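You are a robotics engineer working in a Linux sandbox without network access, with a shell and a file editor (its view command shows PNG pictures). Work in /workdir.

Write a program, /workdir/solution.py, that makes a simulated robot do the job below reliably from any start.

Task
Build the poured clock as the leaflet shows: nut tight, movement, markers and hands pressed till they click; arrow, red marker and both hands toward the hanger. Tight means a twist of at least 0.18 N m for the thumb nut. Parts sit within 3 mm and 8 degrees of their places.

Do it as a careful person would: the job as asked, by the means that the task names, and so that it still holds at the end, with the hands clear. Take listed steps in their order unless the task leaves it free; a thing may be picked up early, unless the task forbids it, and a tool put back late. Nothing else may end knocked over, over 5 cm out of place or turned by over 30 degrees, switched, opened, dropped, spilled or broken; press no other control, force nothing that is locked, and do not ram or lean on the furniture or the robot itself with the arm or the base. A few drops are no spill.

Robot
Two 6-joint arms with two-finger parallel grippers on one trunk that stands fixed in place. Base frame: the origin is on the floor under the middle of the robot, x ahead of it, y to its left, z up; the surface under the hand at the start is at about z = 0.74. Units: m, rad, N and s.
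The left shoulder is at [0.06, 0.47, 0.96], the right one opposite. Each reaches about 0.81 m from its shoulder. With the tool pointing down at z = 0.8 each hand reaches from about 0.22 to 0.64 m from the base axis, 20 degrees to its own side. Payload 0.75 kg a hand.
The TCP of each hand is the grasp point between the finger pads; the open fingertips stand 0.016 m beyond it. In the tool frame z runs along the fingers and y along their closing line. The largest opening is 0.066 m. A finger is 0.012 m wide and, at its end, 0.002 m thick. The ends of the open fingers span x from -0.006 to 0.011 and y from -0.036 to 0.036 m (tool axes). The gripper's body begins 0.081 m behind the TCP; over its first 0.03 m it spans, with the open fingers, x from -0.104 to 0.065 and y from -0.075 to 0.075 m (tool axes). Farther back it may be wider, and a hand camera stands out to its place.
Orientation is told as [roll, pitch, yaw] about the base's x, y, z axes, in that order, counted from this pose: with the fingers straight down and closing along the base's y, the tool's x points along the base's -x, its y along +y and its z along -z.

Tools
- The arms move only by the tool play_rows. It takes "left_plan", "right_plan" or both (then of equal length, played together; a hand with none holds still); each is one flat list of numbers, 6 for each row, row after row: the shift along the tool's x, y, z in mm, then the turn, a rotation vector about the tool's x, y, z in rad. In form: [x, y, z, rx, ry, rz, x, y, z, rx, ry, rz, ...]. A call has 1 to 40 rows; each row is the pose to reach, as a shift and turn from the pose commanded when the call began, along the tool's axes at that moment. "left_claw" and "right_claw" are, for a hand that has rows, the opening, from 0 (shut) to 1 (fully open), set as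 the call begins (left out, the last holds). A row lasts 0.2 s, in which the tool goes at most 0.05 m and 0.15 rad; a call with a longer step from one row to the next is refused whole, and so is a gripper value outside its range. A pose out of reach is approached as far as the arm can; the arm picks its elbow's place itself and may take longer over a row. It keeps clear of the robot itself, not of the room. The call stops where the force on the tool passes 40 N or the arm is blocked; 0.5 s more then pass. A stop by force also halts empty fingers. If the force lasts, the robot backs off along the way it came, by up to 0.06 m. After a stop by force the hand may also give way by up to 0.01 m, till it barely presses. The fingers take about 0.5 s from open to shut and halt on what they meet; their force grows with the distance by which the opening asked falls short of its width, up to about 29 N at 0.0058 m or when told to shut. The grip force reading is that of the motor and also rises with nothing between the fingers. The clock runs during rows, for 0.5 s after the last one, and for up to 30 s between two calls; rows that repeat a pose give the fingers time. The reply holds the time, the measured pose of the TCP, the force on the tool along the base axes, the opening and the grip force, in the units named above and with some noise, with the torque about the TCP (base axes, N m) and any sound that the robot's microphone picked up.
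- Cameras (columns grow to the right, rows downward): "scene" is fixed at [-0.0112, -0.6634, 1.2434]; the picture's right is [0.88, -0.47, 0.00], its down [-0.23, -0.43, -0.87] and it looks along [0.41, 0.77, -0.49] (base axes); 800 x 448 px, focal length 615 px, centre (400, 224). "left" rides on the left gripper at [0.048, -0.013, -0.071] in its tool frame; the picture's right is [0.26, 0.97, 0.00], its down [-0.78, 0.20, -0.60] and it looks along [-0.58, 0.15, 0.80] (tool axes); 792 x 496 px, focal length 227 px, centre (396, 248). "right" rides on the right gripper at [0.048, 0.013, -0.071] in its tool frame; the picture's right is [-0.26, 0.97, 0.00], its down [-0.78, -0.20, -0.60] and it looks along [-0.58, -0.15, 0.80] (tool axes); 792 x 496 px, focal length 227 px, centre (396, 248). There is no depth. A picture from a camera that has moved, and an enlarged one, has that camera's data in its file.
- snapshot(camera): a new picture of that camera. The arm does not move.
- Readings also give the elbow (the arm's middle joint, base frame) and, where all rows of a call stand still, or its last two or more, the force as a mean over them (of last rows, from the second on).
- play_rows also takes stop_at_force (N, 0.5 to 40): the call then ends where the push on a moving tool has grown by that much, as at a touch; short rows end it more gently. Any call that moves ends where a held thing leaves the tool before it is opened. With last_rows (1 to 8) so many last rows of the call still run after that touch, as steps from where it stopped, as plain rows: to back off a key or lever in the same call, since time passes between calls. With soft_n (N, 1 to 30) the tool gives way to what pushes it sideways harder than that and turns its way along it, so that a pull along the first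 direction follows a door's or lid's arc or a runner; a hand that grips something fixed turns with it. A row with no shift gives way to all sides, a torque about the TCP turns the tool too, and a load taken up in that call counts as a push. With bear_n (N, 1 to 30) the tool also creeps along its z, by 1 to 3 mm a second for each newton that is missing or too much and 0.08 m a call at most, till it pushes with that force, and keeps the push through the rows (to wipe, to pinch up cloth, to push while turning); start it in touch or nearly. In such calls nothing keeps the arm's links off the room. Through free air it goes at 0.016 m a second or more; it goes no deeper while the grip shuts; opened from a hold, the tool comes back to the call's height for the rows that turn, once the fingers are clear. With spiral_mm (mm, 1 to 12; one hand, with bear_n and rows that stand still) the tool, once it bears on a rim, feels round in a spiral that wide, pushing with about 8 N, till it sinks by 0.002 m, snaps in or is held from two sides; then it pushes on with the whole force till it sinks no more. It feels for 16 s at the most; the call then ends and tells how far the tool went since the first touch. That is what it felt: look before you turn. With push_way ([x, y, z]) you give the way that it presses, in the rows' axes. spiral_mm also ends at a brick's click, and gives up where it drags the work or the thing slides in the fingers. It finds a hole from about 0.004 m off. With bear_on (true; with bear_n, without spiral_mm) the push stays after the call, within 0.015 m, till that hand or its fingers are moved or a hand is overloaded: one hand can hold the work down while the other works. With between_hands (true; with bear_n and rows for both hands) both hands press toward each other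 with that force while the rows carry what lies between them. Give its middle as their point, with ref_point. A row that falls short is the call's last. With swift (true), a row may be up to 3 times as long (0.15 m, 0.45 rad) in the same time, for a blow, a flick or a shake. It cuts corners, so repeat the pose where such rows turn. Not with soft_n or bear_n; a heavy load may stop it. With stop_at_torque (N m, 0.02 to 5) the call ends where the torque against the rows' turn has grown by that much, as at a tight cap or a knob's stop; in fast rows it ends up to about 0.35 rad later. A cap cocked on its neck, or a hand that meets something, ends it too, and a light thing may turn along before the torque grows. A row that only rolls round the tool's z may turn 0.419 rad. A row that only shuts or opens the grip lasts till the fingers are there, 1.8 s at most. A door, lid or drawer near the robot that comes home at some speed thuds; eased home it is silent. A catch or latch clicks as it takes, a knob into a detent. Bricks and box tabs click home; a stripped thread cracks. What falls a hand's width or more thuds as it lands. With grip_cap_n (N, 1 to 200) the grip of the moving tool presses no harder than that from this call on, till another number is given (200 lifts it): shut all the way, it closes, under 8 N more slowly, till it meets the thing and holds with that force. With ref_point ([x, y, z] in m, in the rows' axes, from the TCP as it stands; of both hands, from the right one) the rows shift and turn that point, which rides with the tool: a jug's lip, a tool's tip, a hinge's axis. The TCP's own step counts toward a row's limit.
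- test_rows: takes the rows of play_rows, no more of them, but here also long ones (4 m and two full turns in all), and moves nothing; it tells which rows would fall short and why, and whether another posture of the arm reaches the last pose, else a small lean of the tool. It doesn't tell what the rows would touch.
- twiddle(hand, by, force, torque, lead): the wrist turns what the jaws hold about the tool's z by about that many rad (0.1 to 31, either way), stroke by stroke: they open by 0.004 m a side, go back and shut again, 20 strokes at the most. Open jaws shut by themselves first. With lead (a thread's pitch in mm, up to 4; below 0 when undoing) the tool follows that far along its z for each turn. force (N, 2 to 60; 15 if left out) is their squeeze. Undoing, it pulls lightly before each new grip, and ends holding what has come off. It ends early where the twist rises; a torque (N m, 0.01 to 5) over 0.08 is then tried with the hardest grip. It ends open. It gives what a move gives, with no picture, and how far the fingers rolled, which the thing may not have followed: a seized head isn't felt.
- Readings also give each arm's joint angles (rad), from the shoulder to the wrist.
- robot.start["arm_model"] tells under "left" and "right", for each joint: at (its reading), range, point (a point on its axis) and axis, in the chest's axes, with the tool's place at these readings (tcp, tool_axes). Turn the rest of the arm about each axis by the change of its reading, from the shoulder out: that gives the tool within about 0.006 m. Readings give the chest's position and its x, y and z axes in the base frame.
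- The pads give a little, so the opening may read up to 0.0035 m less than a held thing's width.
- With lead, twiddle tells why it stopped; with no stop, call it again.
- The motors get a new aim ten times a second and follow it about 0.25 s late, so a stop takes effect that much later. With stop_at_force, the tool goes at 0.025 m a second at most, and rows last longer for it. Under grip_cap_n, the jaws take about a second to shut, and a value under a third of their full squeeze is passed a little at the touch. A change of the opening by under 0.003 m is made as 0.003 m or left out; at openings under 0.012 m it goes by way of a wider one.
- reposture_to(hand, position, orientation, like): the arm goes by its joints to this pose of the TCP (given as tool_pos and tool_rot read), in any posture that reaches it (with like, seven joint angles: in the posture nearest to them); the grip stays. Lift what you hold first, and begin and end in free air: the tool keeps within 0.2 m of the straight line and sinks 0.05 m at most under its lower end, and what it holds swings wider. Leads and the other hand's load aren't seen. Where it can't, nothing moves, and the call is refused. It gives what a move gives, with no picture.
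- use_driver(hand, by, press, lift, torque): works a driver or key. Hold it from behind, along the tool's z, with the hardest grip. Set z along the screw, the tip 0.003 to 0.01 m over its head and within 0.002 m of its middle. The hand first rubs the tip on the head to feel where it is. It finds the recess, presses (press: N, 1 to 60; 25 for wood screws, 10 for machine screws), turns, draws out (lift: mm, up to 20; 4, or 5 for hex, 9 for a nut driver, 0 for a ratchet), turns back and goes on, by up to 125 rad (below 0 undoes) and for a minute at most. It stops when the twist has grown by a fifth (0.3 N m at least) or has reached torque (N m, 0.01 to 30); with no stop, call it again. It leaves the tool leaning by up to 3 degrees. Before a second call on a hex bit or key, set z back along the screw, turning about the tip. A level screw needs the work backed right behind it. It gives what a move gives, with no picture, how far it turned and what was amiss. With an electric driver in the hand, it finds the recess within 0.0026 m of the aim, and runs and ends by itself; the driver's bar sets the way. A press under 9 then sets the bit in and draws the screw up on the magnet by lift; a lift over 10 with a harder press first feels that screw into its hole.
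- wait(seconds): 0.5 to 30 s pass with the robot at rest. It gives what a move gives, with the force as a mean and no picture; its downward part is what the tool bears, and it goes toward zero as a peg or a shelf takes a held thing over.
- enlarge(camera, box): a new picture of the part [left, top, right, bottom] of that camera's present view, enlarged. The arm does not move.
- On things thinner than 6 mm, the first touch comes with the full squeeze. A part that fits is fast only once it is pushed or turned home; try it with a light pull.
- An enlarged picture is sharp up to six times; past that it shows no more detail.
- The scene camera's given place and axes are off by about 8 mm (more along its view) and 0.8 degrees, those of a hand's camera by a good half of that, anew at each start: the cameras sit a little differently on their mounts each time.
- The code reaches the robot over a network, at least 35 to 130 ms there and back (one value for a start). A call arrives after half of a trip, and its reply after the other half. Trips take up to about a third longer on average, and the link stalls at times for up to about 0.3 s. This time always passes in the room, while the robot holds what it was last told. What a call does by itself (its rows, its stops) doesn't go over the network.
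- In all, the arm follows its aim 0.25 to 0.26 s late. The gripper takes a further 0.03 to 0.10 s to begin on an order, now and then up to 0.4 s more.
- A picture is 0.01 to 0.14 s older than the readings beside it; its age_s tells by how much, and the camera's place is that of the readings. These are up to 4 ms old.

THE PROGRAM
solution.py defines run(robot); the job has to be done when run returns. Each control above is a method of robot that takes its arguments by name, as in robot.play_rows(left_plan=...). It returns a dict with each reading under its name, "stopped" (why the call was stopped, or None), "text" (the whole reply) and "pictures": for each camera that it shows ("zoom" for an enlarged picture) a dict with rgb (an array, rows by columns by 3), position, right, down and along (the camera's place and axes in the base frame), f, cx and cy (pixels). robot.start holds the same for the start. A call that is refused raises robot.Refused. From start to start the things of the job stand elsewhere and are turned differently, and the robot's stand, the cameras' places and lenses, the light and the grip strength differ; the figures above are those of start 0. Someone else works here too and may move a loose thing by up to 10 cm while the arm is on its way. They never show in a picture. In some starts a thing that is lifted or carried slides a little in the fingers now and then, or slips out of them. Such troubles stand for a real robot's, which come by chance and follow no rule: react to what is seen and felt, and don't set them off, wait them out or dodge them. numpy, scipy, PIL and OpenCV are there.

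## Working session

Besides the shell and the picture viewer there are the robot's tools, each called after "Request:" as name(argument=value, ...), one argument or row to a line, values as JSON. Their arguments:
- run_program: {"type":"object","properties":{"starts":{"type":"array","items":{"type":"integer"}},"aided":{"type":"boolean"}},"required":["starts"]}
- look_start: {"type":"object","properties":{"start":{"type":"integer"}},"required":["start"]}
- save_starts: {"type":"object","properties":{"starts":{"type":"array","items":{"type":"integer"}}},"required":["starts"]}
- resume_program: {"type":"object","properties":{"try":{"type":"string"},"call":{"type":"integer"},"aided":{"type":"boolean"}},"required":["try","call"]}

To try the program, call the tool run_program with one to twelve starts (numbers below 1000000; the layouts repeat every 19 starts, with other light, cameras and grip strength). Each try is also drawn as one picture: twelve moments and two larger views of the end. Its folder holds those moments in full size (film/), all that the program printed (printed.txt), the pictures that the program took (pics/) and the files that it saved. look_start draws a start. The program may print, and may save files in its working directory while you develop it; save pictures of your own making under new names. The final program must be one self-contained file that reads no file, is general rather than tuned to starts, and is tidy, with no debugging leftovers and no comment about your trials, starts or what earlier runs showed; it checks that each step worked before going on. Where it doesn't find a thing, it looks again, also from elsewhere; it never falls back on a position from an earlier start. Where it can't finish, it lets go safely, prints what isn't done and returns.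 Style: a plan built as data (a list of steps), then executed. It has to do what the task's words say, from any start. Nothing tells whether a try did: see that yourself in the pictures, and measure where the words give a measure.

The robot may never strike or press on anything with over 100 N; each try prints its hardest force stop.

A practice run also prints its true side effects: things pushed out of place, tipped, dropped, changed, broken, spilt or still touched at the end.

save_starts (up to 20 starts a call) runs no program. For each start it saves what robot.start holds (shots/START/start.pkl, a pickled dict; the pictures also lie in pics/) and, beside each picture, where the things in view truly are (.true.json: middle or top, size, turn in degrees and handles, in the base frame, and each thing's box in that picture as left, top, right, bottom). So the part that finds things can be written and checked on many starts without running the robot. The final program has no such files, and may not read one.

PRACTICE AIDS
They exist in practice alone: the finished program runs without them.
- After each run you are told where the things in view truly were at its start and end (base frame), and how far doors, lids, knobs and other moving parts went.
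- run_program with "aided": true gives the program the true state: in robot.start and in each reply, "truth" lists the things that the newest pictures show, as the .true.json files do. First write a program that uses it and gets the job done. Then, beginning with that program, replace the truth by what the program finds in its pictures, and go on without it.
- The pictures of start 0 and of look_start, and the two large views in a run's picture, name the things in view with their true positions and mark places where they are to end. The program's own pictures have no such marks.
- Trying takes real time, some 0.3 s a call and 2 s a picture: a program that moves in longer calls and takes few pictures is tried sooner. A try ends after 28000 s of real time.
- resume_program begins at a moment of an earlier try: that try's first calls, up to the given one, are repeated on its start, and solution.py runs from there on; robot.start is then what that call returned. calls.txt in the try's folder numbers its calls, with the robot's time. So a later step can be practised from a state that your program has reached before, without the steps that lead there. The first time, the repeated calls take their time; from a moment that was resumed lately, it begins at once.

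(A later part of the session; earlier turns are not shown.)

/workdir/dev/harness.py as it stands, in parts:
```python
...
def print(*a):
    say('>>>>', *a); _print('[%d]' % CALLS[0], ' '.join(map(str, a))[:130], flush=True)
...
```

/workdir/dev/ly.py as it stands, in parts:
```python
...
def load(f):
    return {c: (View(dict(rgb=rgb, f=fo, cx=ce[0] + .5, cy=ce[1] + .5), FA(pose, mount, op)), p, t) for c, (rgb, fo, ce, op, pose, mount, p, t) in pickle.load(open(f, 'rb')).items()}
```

```bash
cd /workdir && python3 - <<'E'
import pickle,re,glob
for d in sorted(glob.glob('runs/077_start*')):
    log=pickle.load(open(d+'/log.pkl','rb')); txt=open(d+'/log.txt').read()
    st={int(k):int(n) for n,k in re.findall(r'\[(\d+) \d+s\] ==== STEP (\d+)',txt)}
    a,b=st[6],st.get(7,9999)
    out=[]
    for l in log:
        if a<l[0]<=b and l[2].get('grip_cap_n'):
            side='left' if 'left_plan' in l[2] else 'right'
            out.append('%d:%s %.1f/%.0fN'%(l[0],side[0],l[3][side+'_width']*1e3,l[3][side+'_gripper_force']))
    print(d[-3:],' '.join(out))
E
for s in 131; do echo "=== $s"; sed -n '/STEP 6/,/STEP 7/p' runs/077_start$s/log.txt | grep 'take\|located\|hold\|>>>>\|NEAR\|PUSHED\|spot rubber washer \[' | sed 's/rubber washer/W/g; s/slip on the washer: //' | cut -c1-175 | head -24; done
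```

```text
131 101:r 26.1/6N
144 117:r 25.6/9N 160:r 25.6/8N
145 108:l 25.5/8N 154:l 24.3/6N 172:r 24.5/6N
146 102:r 26.8/8N 231:r 25.4/8N
147 121:r 26.2/7N 149:l 24.3/7N 166:r 24.3/6N 186:l 24.3/7N 237:r 24.3/6N 260:l 24.3/6N 278:r 26.2/5N
148 112:r 26.7/7N 152:r 24.8/6N
149 104:r 25.9/5N 188:r 24.3/6N 204:r 27.4/6N 221:r 24.6/7N
150 106:r 26.0/6N 147:r 24.6/5N
151 145:r 26.2/8N 204:r 24.3/6N 227:l 24.3/5N 245:r 24.3/7N 263:r 24.3/6N 281:r 24.3/6N 298:r 24.3/6N 316:l 24.3/6N 339:l 22.4/6N 356:r 25.9/8N
153 98:r 26.2/7N 117:r 25.5/8N
154 99:r 25.5/9N 117:r 0.9/0N 134:l 24.3/6N 162:l 26.1/5N
155 151:r 25.4/9N 232:r 24.1/6N 248:r 25.1/7N
=== 131
[93 132s]    hold right pitch 8 first 60 last 60 cost 0.2
[96 140s]    located [ 480.  -136.3  750.5] h60.0 t0.0 moved [-0.9  0.3  1.2] | true W [0.492, -0.127] h178 t0 z[0.752, 0.756]
[101 145s]    take [ 0.2 -0.1 -0.8] mm [ 0.2  0.3 -0. ] deg F[1.8, 2.9, 0.7] w26.1
[104 150s] >>>> injected drop
[114 167s]    hold right pitch 8 first 0 last 60 cost 0.9
[116 179s] >>>> the W is no longer where it was
[128 209s]    NEAR W None | true W [0.432, -0.065] h13 t153 z[0.739, 0.757]
[128 209s]    NEAR W None | true W [0.432, -0.065] h13 t153 z[0.739, 0.757]
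[130 211s]    NEAR W None | true W [0.432, -0.065] h13 t153 z[0.739, 0.757]
[130 211s]    NEAR W None | true W [0.432, -0.065] h13 t153 z[0.739, 0.757]
[132 215s]    NEAR W None | true W [0.432, -0.065] h13 t153 z[0.739, 0.757]
[132 215s]    NEAR W None | true W [0.432, -0.065] h13 t153 z[0.739, 0.757]
[132 215s]    NEAR W None | true W [0.432, -0.065] h13 t153 z[0.739, 0.757]
[134 220s]    NEAR W [421.8 -73.9 745.3] h18.8 t26.9 lean 86 q1.00 | true W [0.432, -0.065] h13 t153 z[0.739, 0.757]
[138 228s]    PUSHED OVER W [421.8 -73.9 745.3] h18.8 t26.9
[159 297s]    NEAR W None | true W [0.435, -0.061] h34 t123 z[0.736, 0.768]
[159 297s]    NEAR W None | true W [0.435, -0.061] h34 t123 z[0.736, 0.768]
[159 297s]    NEAR W None | true W [0.435, -0.061] h34 t123 z[0.736, 0.768]
[161 302s]    NEAR W None | true W [0.435, -0.061] h34 t123 z[0.736, 0.768]
[161 302s]    NEAR W None | true W [0.435, -0.061] h34 t123 z[0.736, 0.768]
[163 308s]    NEAR W None | true W [0.435, -0.061] h34 t123 z[0.736, 0.768]
[163 308s]    NEAR W None | true W [0.435, -0.061] h34 t123 z[0.736, 0.768]
[188 387s]    NEAR W None | true W [0.435, -0.061] h34 t123 z[0.736, 0.768]
[188 387s]    NEAR W None | true W [0.435, -0.061] h34 t123 z[0.736, 0.768]
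```

```bash
cd /workdir && for s in 144 146 149 155; do echo "=== $s"; sed -n '/STEP 6/,/STEP 7/p' runs/077_start$s/log.txt | grep 'take\|located\|>>>>\|NEAR\|PUSHED\|spot rubber washer \[' | sed 's/rubber washer/W/g; s/slip on the washer: //' | cut -c1-150 | sed -n '3,26p'; done; sed -n '/^\[35[0-9]/,/^\[37[0-9]/p' runs/077_start151/log.txt | cut -c1-170 | head -20
```

```text
=== 144
[120 175s] >>>> injected drop
[132 207s] >>>> the W is no longer where it was
[144 238s]    NEAR W [ 400.6 -103.8  749.2] h16.4 t24.0 lean 50 q1.00 | true W [0.403, -0.103] h-20 t156 z[0.742, 0.76]
[147 244s]    PUSHED OVER W [ 400.6 -103.8  749.2] h16.4 t24.0
[151 260s]    NEAR W None | true W [0.406, -0.095] h-36 t180 z[0.744, 0.748]
[151 260s]    NEAR W None | true W [0.406, -0.095] h-36 t180 z[0.744, 0.748]
[153 266s]    NEAR W None | true W [0.406, -0.095] h-36 t180 z[0.744, 0.748]
[153 266s]    NEAR W None | true W [0.406, -0.095] h-36 t180 z[0.744, 0.748]
[153 266s]    NEAR W None | true W [0.406, -0.095] h-36 t180 z[0.744, 0.748]
[155 270s]    NEAR W None | true W [0.406, -0.095] h-36 t180 z[0.744, 0.748]
[155 270s]    NEAR W None | true W [0.406, -0.095] h-36 t180 z[0.744, 0.748]
[155 270s]    NEAR W None | true W [0.406, -0.095] h-36 t180 z[0.744, 0.748]
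[157 277s]    located [404.2 -96.2 743.9] h60.0 t0.0 moved [ 0.4 -0.6  2.1] | true W [0.406, -0.095] h-36 t180 z[0.744, 0.748]
[160 280s]    take [2.2 0.7 0.6] mm [ 0.2 -0.4 -0.3] deg F[3.3, 2.8, 4.0] w25.6
[172 293s]    spot W [ 0.1  0.1 -0.4] mm [-0.3  0.4  0.6] deg q0.96 | true W [0.335, 0.035] h-41 t180 z[0.772, 0.776]
=== 146
[105 156s] >>>> injected drop
[117 184s] >>>> the W is no longer where it was
[129 214s]    NEAR W [ 420.  -155.4  748.7] h0.1 t18.9 lean -87 q1.00 | true W [0.419, -0.157] h-177 t19 z[0.744, 0.757]
[134 222s]    PUSHED OVER W [ 420.  -155.4  748.7] h0.1 t18.9
[138 236s] >>>> the W is no longer where it was
[150 265s]    NEAR W [ 418.  -148.3  751. ] h2.8 t29.6 lean -87 q1.00 | true W [0.417, -0.15] h-177 t30 z[0.744, 0.761]
[157 275s]    PUSHED OVER W [ 418.  -148.3  751. ] h2.8 t29.6
[161 290s] >>>> the W is no longer where it was
[173 318s]    NEAR W [ 417.7 -155.6  748.7] h-5.5 t19.2 lean -87 q1.00 | true W [0.416, -0.157] h-168 t19 z[0.743, 0.758]
[180 328s]    PUSHED OVER W [ 417.7 -155.6  748.7] h-5.5 t19.2
[184 341s] >>>> the W is no longer where it was
[196 370s]    NEAR W [ 418.6 -148.6  751.1] h2.1 t30.8 lean -87 q1.00 | true W [0.417, -0.15] h-165 t31 z[0.743, 0.763]
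[203 380s]    PUSHED OVER W [ 418.6 -148.6  751.1] h2.1 t30.8
[207 394s] >>>> the W is no longer where it was
[219 423s]    NEAR W [ 418.8 -156.1  748.7] h-11.0 t18.4 lean -85 q1.00 | true W [0.418, -0.158] h-164 t19 z[0.743, 0.757]
[223 430s]    PUSHED OVER W [ 418.8 -156.1  748.7] h-11.0 t18.4
[227 446s]    located [ 418.6 -161.5  744.7] h100.0 t0.0 moved [ 0.1 -0.1  0.9] | true W [0.417, -0.163] h-160 t0 z[0.744, 0.748]
[231 450s]    take [0.7 0.  0.2] mm [-0.   0.1  0.2] deg F[0.7, 0.0, 0.1] w25.4
[246 465s]    spot W [-0.1  0.2 -0.4] mm [-0.1  0.4  0.4] deg q1.00 | true W [0.327, -0.008] h160 t0 z[0.772, 0.776]
=== 149
[107 155s] >>>> injected drop
[119 184s] >>>> the W is no longer where it was
[131 214s]    NEAR W [417.5 -92.5 750.7] h-1.0 t31.4 lean -91 q1.00 | true W [0.417, -0.094] h158 t31 z[0.742, 0.764]
[136 222s]    PUSHED OVER W [417.5 -92.5 750.7] h-1.0 t31.4
[140 239s] >>>> the W is no longer where it was
[152 269s]    NEAR W [416.9 -95.8 749.2] h-0.4 t24.6 lean -90 q1.00 | true W [0.417, -0.097] h161 t25 z[0.742, 0.761]
[157 278s]    PUSHED OVER W [416.9 -95.8 749.2] h-0.4 t24.6
[161 293s] >>>> the W is no longer where it was
[173 324s]    NEAR W [ 415.6 -104.   747.8] h3.0 t11.1 lean -91 q0.95 | true W [0.415, -0.105] h157 t16 z[0.743, 0.757]
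[181 334s]    PUSHED OVER W [ 415.6 -104.   747.8] h3.0 t11.1
[185 352s]    located [ 416.  -105.3  743.6] h90.0 t0.0 moved [-0.  -0.1  1.2] | true W [0.416, -0.106] h157 t0 z[0.744, 0.748]
[189 357s]    take [ 0.3 -0.   0.7] mm [ 0.  -0.2  0.2] deg F[0.3, 0.0, -0.1] w40.3
[189 357s] >>>> the fingers missed what they were to take
[201 386s]    located [ 415.9 -105.2  743.7] h-0.0 t0.0 moved [-0.2  0.3  0.5] | true W [0.416, -0.106] h158 t0 z[0.744, 0.748]
[204 393s]    take [-0.3  1.6  1.2] mm [ 0.1  0.2 -0.1] deg F[-1.5, -1.5, -0.5] w27.4
[206 397s] >>>> the W does not sit right in the fingers
[218 427s]    located [ 415.2 -123.1  743.6] h40.0 t0.0 moved [-0.  -0.7 -1.9] | true W [0.415, -0.124] h157 t0 z[0.744, 0.748]
[221 430s]    take [-0.3  0.1  0.3] mm [-0.1  0.3  0. ] deg F[-3.6, -2.8, -0.3] w24.6
[235 445s]    spot W [ 0.2  0.5 -0.3] mm [-0.2  0.3  0.4] deg q0.97 | true W [0.333, 0.019] h176 t0 z[0.772, 0.776]
=== 155
[154 202s] >>>> injected drop
[166 232s] >>>> the W is no longer where it was
[178 261s]    NEAR W [422.5 -48.7 747.4] h-0.5 t17.7 lean -87 q1.00 | true W [0.419, -0.059] h161 t18 z[0.743, 0.757]
[185 269s] >>>> the fingers meet something on their way down
[198 301s]    NEAR W None | true W [0.42, -0.057] h165 t17 z[0.743, 0.757]
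[198 301s]    NEAR W None | true W [0.42, -0.057] h165 t17 z[0.743, 0.757]
[200 302s]    NEAR W None | true W [0.42, -0.057] h165 t17 z[0.743, 0.757]
[200 302s]    NEAR W None | true W [0.42, -0.057] h165 t17 z[0.743, 0.757]
[202 309s]    NEAR W None | true W [0.42, -0.057] h165 t17 z[0.743, 0.757]
[202 309s]    NEAR W None | true W [0.42, -0.057] h165 t17 z[0.743, 0.757]
[202 309s]    NEAR W None | true W [0.42, -0.057] h165 t17 z[0.743, 0.757]
[204 312s] >>>> the W is no longer where it was
[216 342s]    NEAR W [423.1 -46.5 747.3] h-5.0 t17.1 lean -84 q0.96 | true W [0.42, -0.057] h165 t17 z[0.743, 0.757]
[224 353s]    PUSHED OVER W [423.1 -46.5 747.3] h-5.0 t17.1
[228 369s]    located [411.7 -68.7 743.2] h80.0 t0.0 moved [-1.5  0.9  0.4] | true W [0.408, -0.078] h-165 t0 z[0.744, 0.748]
[233 374s]    take [1.7 1.8 1.5] mm [ 0.2 -0.3  0.1] deg F[0.5, 0.4, -1.3] w40.3
[233 374s] >>>> the fingers missed what they were to take
[245 403s]    located [414.6 -65.5 743.8] h-20.0 t0.0 moved [-1.3  1.2  1.2] | true W [0.411, -0.076] h-170 t0 z[0.744, 0.748]
[248 407s]    take [-0.5 -0.1  0.6] mm [-0.1  0.1 -0.3] deg F[-0.7, -1.6, 0.2] w25.1
[258 423s]    spot W [-0.4  0.1 -0.6] mm [-0.3  0.3 -0.3] deg q0.94 | true W [0.33, 0.053] h-90 t0 z[0.772, 0.776]
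[352 636s]    located [410.6 -92.9 743.1] h90.0 t0.0 moved [-0.7  1.2 -0.9] | true rubber washer [0.418, -0.094] h-140 t0 z[0.744, 0.748]
[356 640s]    take [ 0.4 -0.   0.8] mm [ 0.2  0.  -0. ] deg F[1.4, 0.3, 0.3] w25.9
[358 642s]     refit [-3.6 -0.7  4.1] mm [-0.8 -4.2  4.1] deg q0.98 n50
[358 642s]     dial [325.9  66.4 772.3] h19.4 t0.1 | [ 0.1  0.6 -1.2] mm [ 0.3  0.  -1. ] deg n253
[367 657s]     dial [325.8  66.1 773.6] h20.5 t0.3 | [-0.1 -0.3  1.3] mm [-0.2 -0.   1. ] deg n236
[367 657s]    spot rubber washer None q0.36 | true rubber washer [0.328, 0.064] h-172 t48 z[0.782, 0.812]
[367 657s] >>>> slip on the washer: the rubber washer is not on the spindle
[369 659s]    recovered
[371 662s]     dial [326.1  66.1 773.4] h20.4 t0.2 | [ 0.3 -0.  -0.2] mm [-0.2  0.  -0. ] deg n435
```

```bash
cd /workdir && ls && cat build.sh && wc -l src/*.py && cat src/f_cell.py
```

```text
__pycache__
an1.py
an2.py
an3.py
an4.py
an5.py
an6.py
an6b.py
an6c.py
an7.py
build.sh
dev
mont.py
pics
runs
shots
solution.py
solution_clean_v8.py
solution_clean_v9.py
src
src_v1
src_v10a
src_v2
src_v3
src_v4
src_v5
src_v6
src_v7
src_v8
src_v9
src_v9a
src_v9b
start0
survey.py
t1.py
t2.py
#!/bin/bash
# ./build.sh            -> final solution.py
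# ./build.sh dev/x.py   -> solution.py with harness + experiment
cd /workdir
if [ -z "$1" ]; then cat src/*.py > solution.py; else cat src/*.py dev/harness.py "$@" > solution.py; fi
python3 -m py_compile solution.py && wc -l solution.py
   118 src/a_geom.py
   305 src/c_view.py
   196 src/d1_dial.py
   181 src/d2_things.py
   332 src/e_arm.py
   271 src/f_cell.py
   336 src/g_steps.py
   574 src/h_parts.py
    51 src/z_plan.py
  2364 total


# ---------------------------------------------------------------- the work cell

TRAVEL = 0.845
CARRY = 0.817
PADS = np.array([PAD_MIDDLE, 0, TIP])
TIPS = np.array([0, 0, TIP])


def hand_pose(point, angle, pitch=0.0, lean=0.0):
    """Tool pose with the middle of the pads' ends at a point.

    The camera looks toward angle; pitch swings the fingers that way and lean rolls them to its left."""
    rotation = turn_z(angle) @ turn([0, -pitch, 0]) @ turn([lean, 0, 0]) @ TOOL_DOWN
    return frame(rotation, np.asarray(point) - rotation @ PADS)


def upright(point, angle):
    """Tool pose with the fingers straight down and the wrist's axis through a point between their ends."""
    return frame(turn_z(angle) @ TOOL_DOWN, point + TIP * UP)


def looking(tool):
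    """The way in which the hand's camera looks."""
    return bearing(-tool[:3, 0])


def outward(arm, point):
    return bearing(point - arm.shoulder)


def viewing_pose(arm, target, distance, twist=0.0, pitch=0.0):
    """A reachable tool pose from which the camera sees the target clear of the fingers."""
    for swing in sorted(np.arange(0, 70, 5) * DEG, key=lambda swing: abs(swing - pitch)):
        rotation = turn_z(outward(arm, target)) @ turn([0, -swing, 0]) @ turn_z(twist) @ TOOL_DOWN
        pose = frame(rotation, target - rotation @ (arm.mount[:3, 3] + distance * np.array([-0.16, 0, 0.99])))
        if arm.posture(pose) is not None:
            return pose
    raise Trouble(f"the {arm.side} arm cannot look there")


def travel(arm, *goals, height=TRAVEL, **options):
    """Goes to the first goal over everything on the table, then on through the others."""
    def lifted(pose):
        return raised(pose, max(0.0, height - apply(pose, TIPS)[2]))

    here, there = arm.tool, goals[0]
    near = length((there - here)[:2, 3]) < 0.015 and length(gap(here, there)[3:]) < 0.3
    route = [] if near else [lifted(pose) for pose in (here, there) if lifted(pose)[2, 3] > pose[2, 3] + 1 * MM]
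    arm.move(*route, *goals, **options)


class Load:
    """A thing in an arm's fingers, and where it was taken from."""

    def __init__(self, arm, name, shape, origin):
        self.arm, self.name, self.shape, self.origin = arm, name, shaded(shape), origin
        self.held = self.taken = inverse(arm.tool) @ origin
        self.width = arm.opening

    @property
    def pose(self):
        return self.arm.tool @ self.held

    @property
    def point(self):
        return self.held[:3, 3]

    def tool_for(self, place):
        return place @ inverse(self.held)

    def height_over(self, place):
        return (self.pose[:3, 3] - place[:3, 3]) @ place[:3, 2]

    def refit(self, view):
        """Measures anew how the thing sits in the fingers."""
        camera = inverse(self.arm.mount)
        start, expected = camera @ self.held, camera @ self.taken
        firm, slid = belief([2, 1, 1.5, 1, 2, 4], camera[:3, :3]), belief([4, 1, 4, 2, 12, 10], camera[:3, :3])
        best = None
        for prior, shift in ((firm, 0), (firm, 2.5), (firm, -2.5), (slid, 0), (slid, 2), (slid, -2), (slid, 5), (slid, -5)):
            seen = fit_outline(view, self.shape, shifted(start, [0, shift * MM, 0]), expected, prior, 2 * MM)
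            if best is None or seen.quality > best.quality + 0.08:
                best = seen
            if best.quality > 0.75:
                break
        if best.quality < 0.45 or self.arm.opening < self.width - 3 * MM:
            raise Trouble(f"the {self.name} does not sit right in the fingers")
        self.held = best.in_hand
        return best


class Cell:
    """The robot, and what is known about the things on its table."""

    def __init__(self, robot):
        self.robot = robot
        self.left, self.right = self.arms = [Arm(robot, side, self.link) for side in ("left", "right")]
        self.snaps = self.pops = self.fast = 0
        self.pattern = self.load = None
        self.dial = self.case = self.stand = self.work = self.tray_edge = None
        self.parts, self.spots, self.filled, self.edges = [], [], [], np.zeros((0, 3))
        self.setbacks, self.last_seen, self.tried, self.turns, self.doubts = 0, None, [], [], []

    def link(self, name, **arguments):
        try:
            reply = getattr(self.robot, name)(**arguments)
        except self.robot.Refused as refusal:
            raise Trouble(f"{name} was refused: {refusal}") from None
        for arm in self.arms:
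            if arm.side + "_tool_pos" in reply:
                arm.take_reading(reply)
        heard = str(reply.get("heard"))
        self.snaps += heard.count("snap") + heard.count("click")
        self.pops += heard.count("pop")
        return reply

    @property
    def clicked(self):
        """Whether one more part is fast than before this step; a pop means that one has come loose again."""
        return self.snaps - self.pops > self.fast

    def confirm_click(self, name):
        if not self.clicked:
            raise Trouble(f"the {name} does not click home")
        self.fast = self.snaps = self.snaps - self.pops
        self.pops = 0

    def choose(self, name, grasps, cost):
        """The cheapest way to take a thing; those that were tried in this step count as dearer."""
        best = min(grasps, key=lambda grasp: cost(grasp) + 1.5 * self.tried.count(grasp))
        if cost(best) == np.inf:
            raise Trouble(f"the {name} is out of reach")
        self.tried.append(best)
        return best

    def park(self, arm):
        place = np.array([0.33, arm.shoulder[1] * 0.9, 0.95])
        if length(apply(arm.tool, TIPS) - place) > 0.03:
            travel(arm, hand_pose(place, outward(arm, place)))

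    def use(self, arm):
        """Takes the other arm out of this one's way."""
        self.park(self.left if arm is self.right else self.right)
        return arm

    def search(self, arm, name, spots, height, places, fit, size):
        """Looks from above at one spot after another till the thing is found and fitted."""
        for x, y in spots if self.last_seen is None else [self.last_seen[:2, 3], *spots]:
            spot = np.array([x, y, height])
            travel(arm, viewing_pose(arm, spot, 0.31))
            for place in places(arm.look(), spot, 0.25)[:2]:
                for twist, pitch in ((0, 0), (1.2, 0), (0, 0.5)):
                    try:
                        travel(arm, viewing_pose(arm, place, 0.17 + 1.4 * size, twist, pitch))
                    except Trouble:
                        continue
                    view = arm.look(place, size + 0.03)
                    nearer = places(view, place, size + 0.08)
                    if not len(nearer):
                        break
                    place = nearer[0]
                    seen = fit(view, place)
                    if seen:
                        return seen
        raise Trouble(f"the {name} is not to be found")

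    def let_go(self, arm, opening, rise=0.035):
        arm.grip(opening)
        self.load = None
        arm.move(raised(arm.tool, rise), pace=0.02)

    def put_down(self, place):
        load = self.load
        travel(load.arm, load.tool_for(raised(place, 15 * MM)), height=CARRY + max(0.0, apply(load.arm.tool, TIPS)[2] - load.pose[2, 3]))
        load.arm.move(load.tool_for(place), pace=0.005, free=False)
        self.let_go(load.arm, load.width + 14 * MM)

    def recover(self):
        """Puts back what is held, or notes where it was lost, and lifts both hands clear."""
        if self.load and self.load.arm.opening < self.load.width - 3 * MM:
            self.last_seen = self.load.pose
        elif self.load:
            try:
                self.last_seen = self.load.origin
                self.put_down(self.load.origin)
            except Trouble as trouble:
                print(f"the {self.load.name} could not be put back: {trouble}")
        self.load = None
        for arm in self.arms:
            low = TRAVEL - apply(arm.tool, TIPS)[2]
            if low > 0.005:
                self.let_go(arm, max(arm.opening + 10 * MM, 0.03), low)


def approach(arm, guess, grasp_for, hovers, opening, locate, height=TRAVEL):
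    """Comes down over a thing by stages and looks at each whether it is where it was last seen; gives its pose."""
    for _ in range(4):
        for hover in hovers:
            travel(arm, raised(grasp_for(guess), hover), height=height, opening=opening)
            before, guess = guess, locate(guess)
            if length(gap(before, guess)[:2]) > 6 * MM or abs(gap(before, guess)[5]) > 8 * DEG:
                break
        else:
            arm.settle(raised(grasp_for(guess), hover), PADS, 3 * MM, 5 * MM)
            return guess
    raise Trouble("the thing does not stay in its place")


def take(arm, grasp, width, squeeze=FULL_GRIP):
    """Goes down onto a grasp and shuts the fingers; checks that they hold something of that width."""
    arm.move(raised(grasp, 1 * MM), pace=0.012)
    arm.settle(grasp, PADS, 1.5 * MM, 1.2 * MM)
    arm.push(PADS, 0)
    arm.grip(0, grip_cap_n=squeeze)
    if not -3.5 * MM < arm.opening - width < 1.5 * MM:
        arm.grip(width + 12 * MM)
        raise Trouble("the fingers missed what they were to take")


def feel_in(load, seat, mouth, aside):
    """Lowers the load onto a pin whose tip is that high over the seat; lifts it off again unless it sinks in."""
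    arm, goal = load.arm, load.tool_for(shifted(seat, mouth * UP + aside))
    arm.line_up(goal, load.point, 3 * MM, 0.5 * MM)
    arm.lower(goal, load.point, 4 * MM)
    if load.height_over(seat) > mouth - 2.8 * MM and length(arm.miss(goal, load.point)[:2]) < 2 * MM:
        arm.push(load.point, 4, 8, toward=goal)
    if load.height_over(seat) < mouth - 2 * MM:
        return True
    arm.lower(goal, load.point, -6 * MM)
    return False


def set_in(cell, look, mouths, forces):
    """Feels the load down over each step of its pin, ever farther from where it seems to be; look gives the seat's pose.

    Given forces, it is pressed as well, and lifted off again if it jams."""
    load, arm = cell.load, cell.load.arm
    for attempt in range(16):
        seat, aside = look(), 0.4 * MM * np.sqrt(max(attempt - 2, 0)) * way(2.4 * attempt)
        if all(feel_in(load, seat, mouth, aside) for mouth in mouths):
            if not forces:
                return arm.push(load.point, 0)
            press(cell, arm, load.point, *forces)
            if cell.clicked or load.height_over(seat) < mouths[-1] - 3 * MM:
                return
            arm.lower(load.tool_for(raised(seat, mouths[0])), load.point, -6 * MM)
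        if cell.clicked:
            return
    raise Trouble(f"the {load.name} does not find its seat")


def press(cell, arm, point, *forces):
    """Presses with a point of the tool, harder and harder, till something clicks."""
    snaps = cell.snaps
    for force in forces:
        if cell.snaps == snaps and not cell.clicked:
            arm.push(point, 0.3 * force, 0.65 * force, force, force, 0.5 * force, 0)


def press_on(cell, arm, top, opening, *forces):
    """Presses on a top with the fingertips, turned as they are."""
    corner = PADS + [np.clip(-0.04 * arm.tool[2, 0], -5 * MM, 5 * MM), 0, 0]
    goal = shifted(arm.tool, top - apply(arm.tool, corner))
    cell.turns.append(("press", arm.side, looking(arm.tool)))
    arm.move(raised(goal, 7 * MM), pace=0.012, opening=opening)
    arm.line_up(goal, corner, 4 * MM, 1.2 * MM)
    arm.lower(goal, corner, 4 * MM)
    press(cell, arm, corner, *forces)
    arm.move(raised(arm.tool, 0.03), pace=0.02)
```

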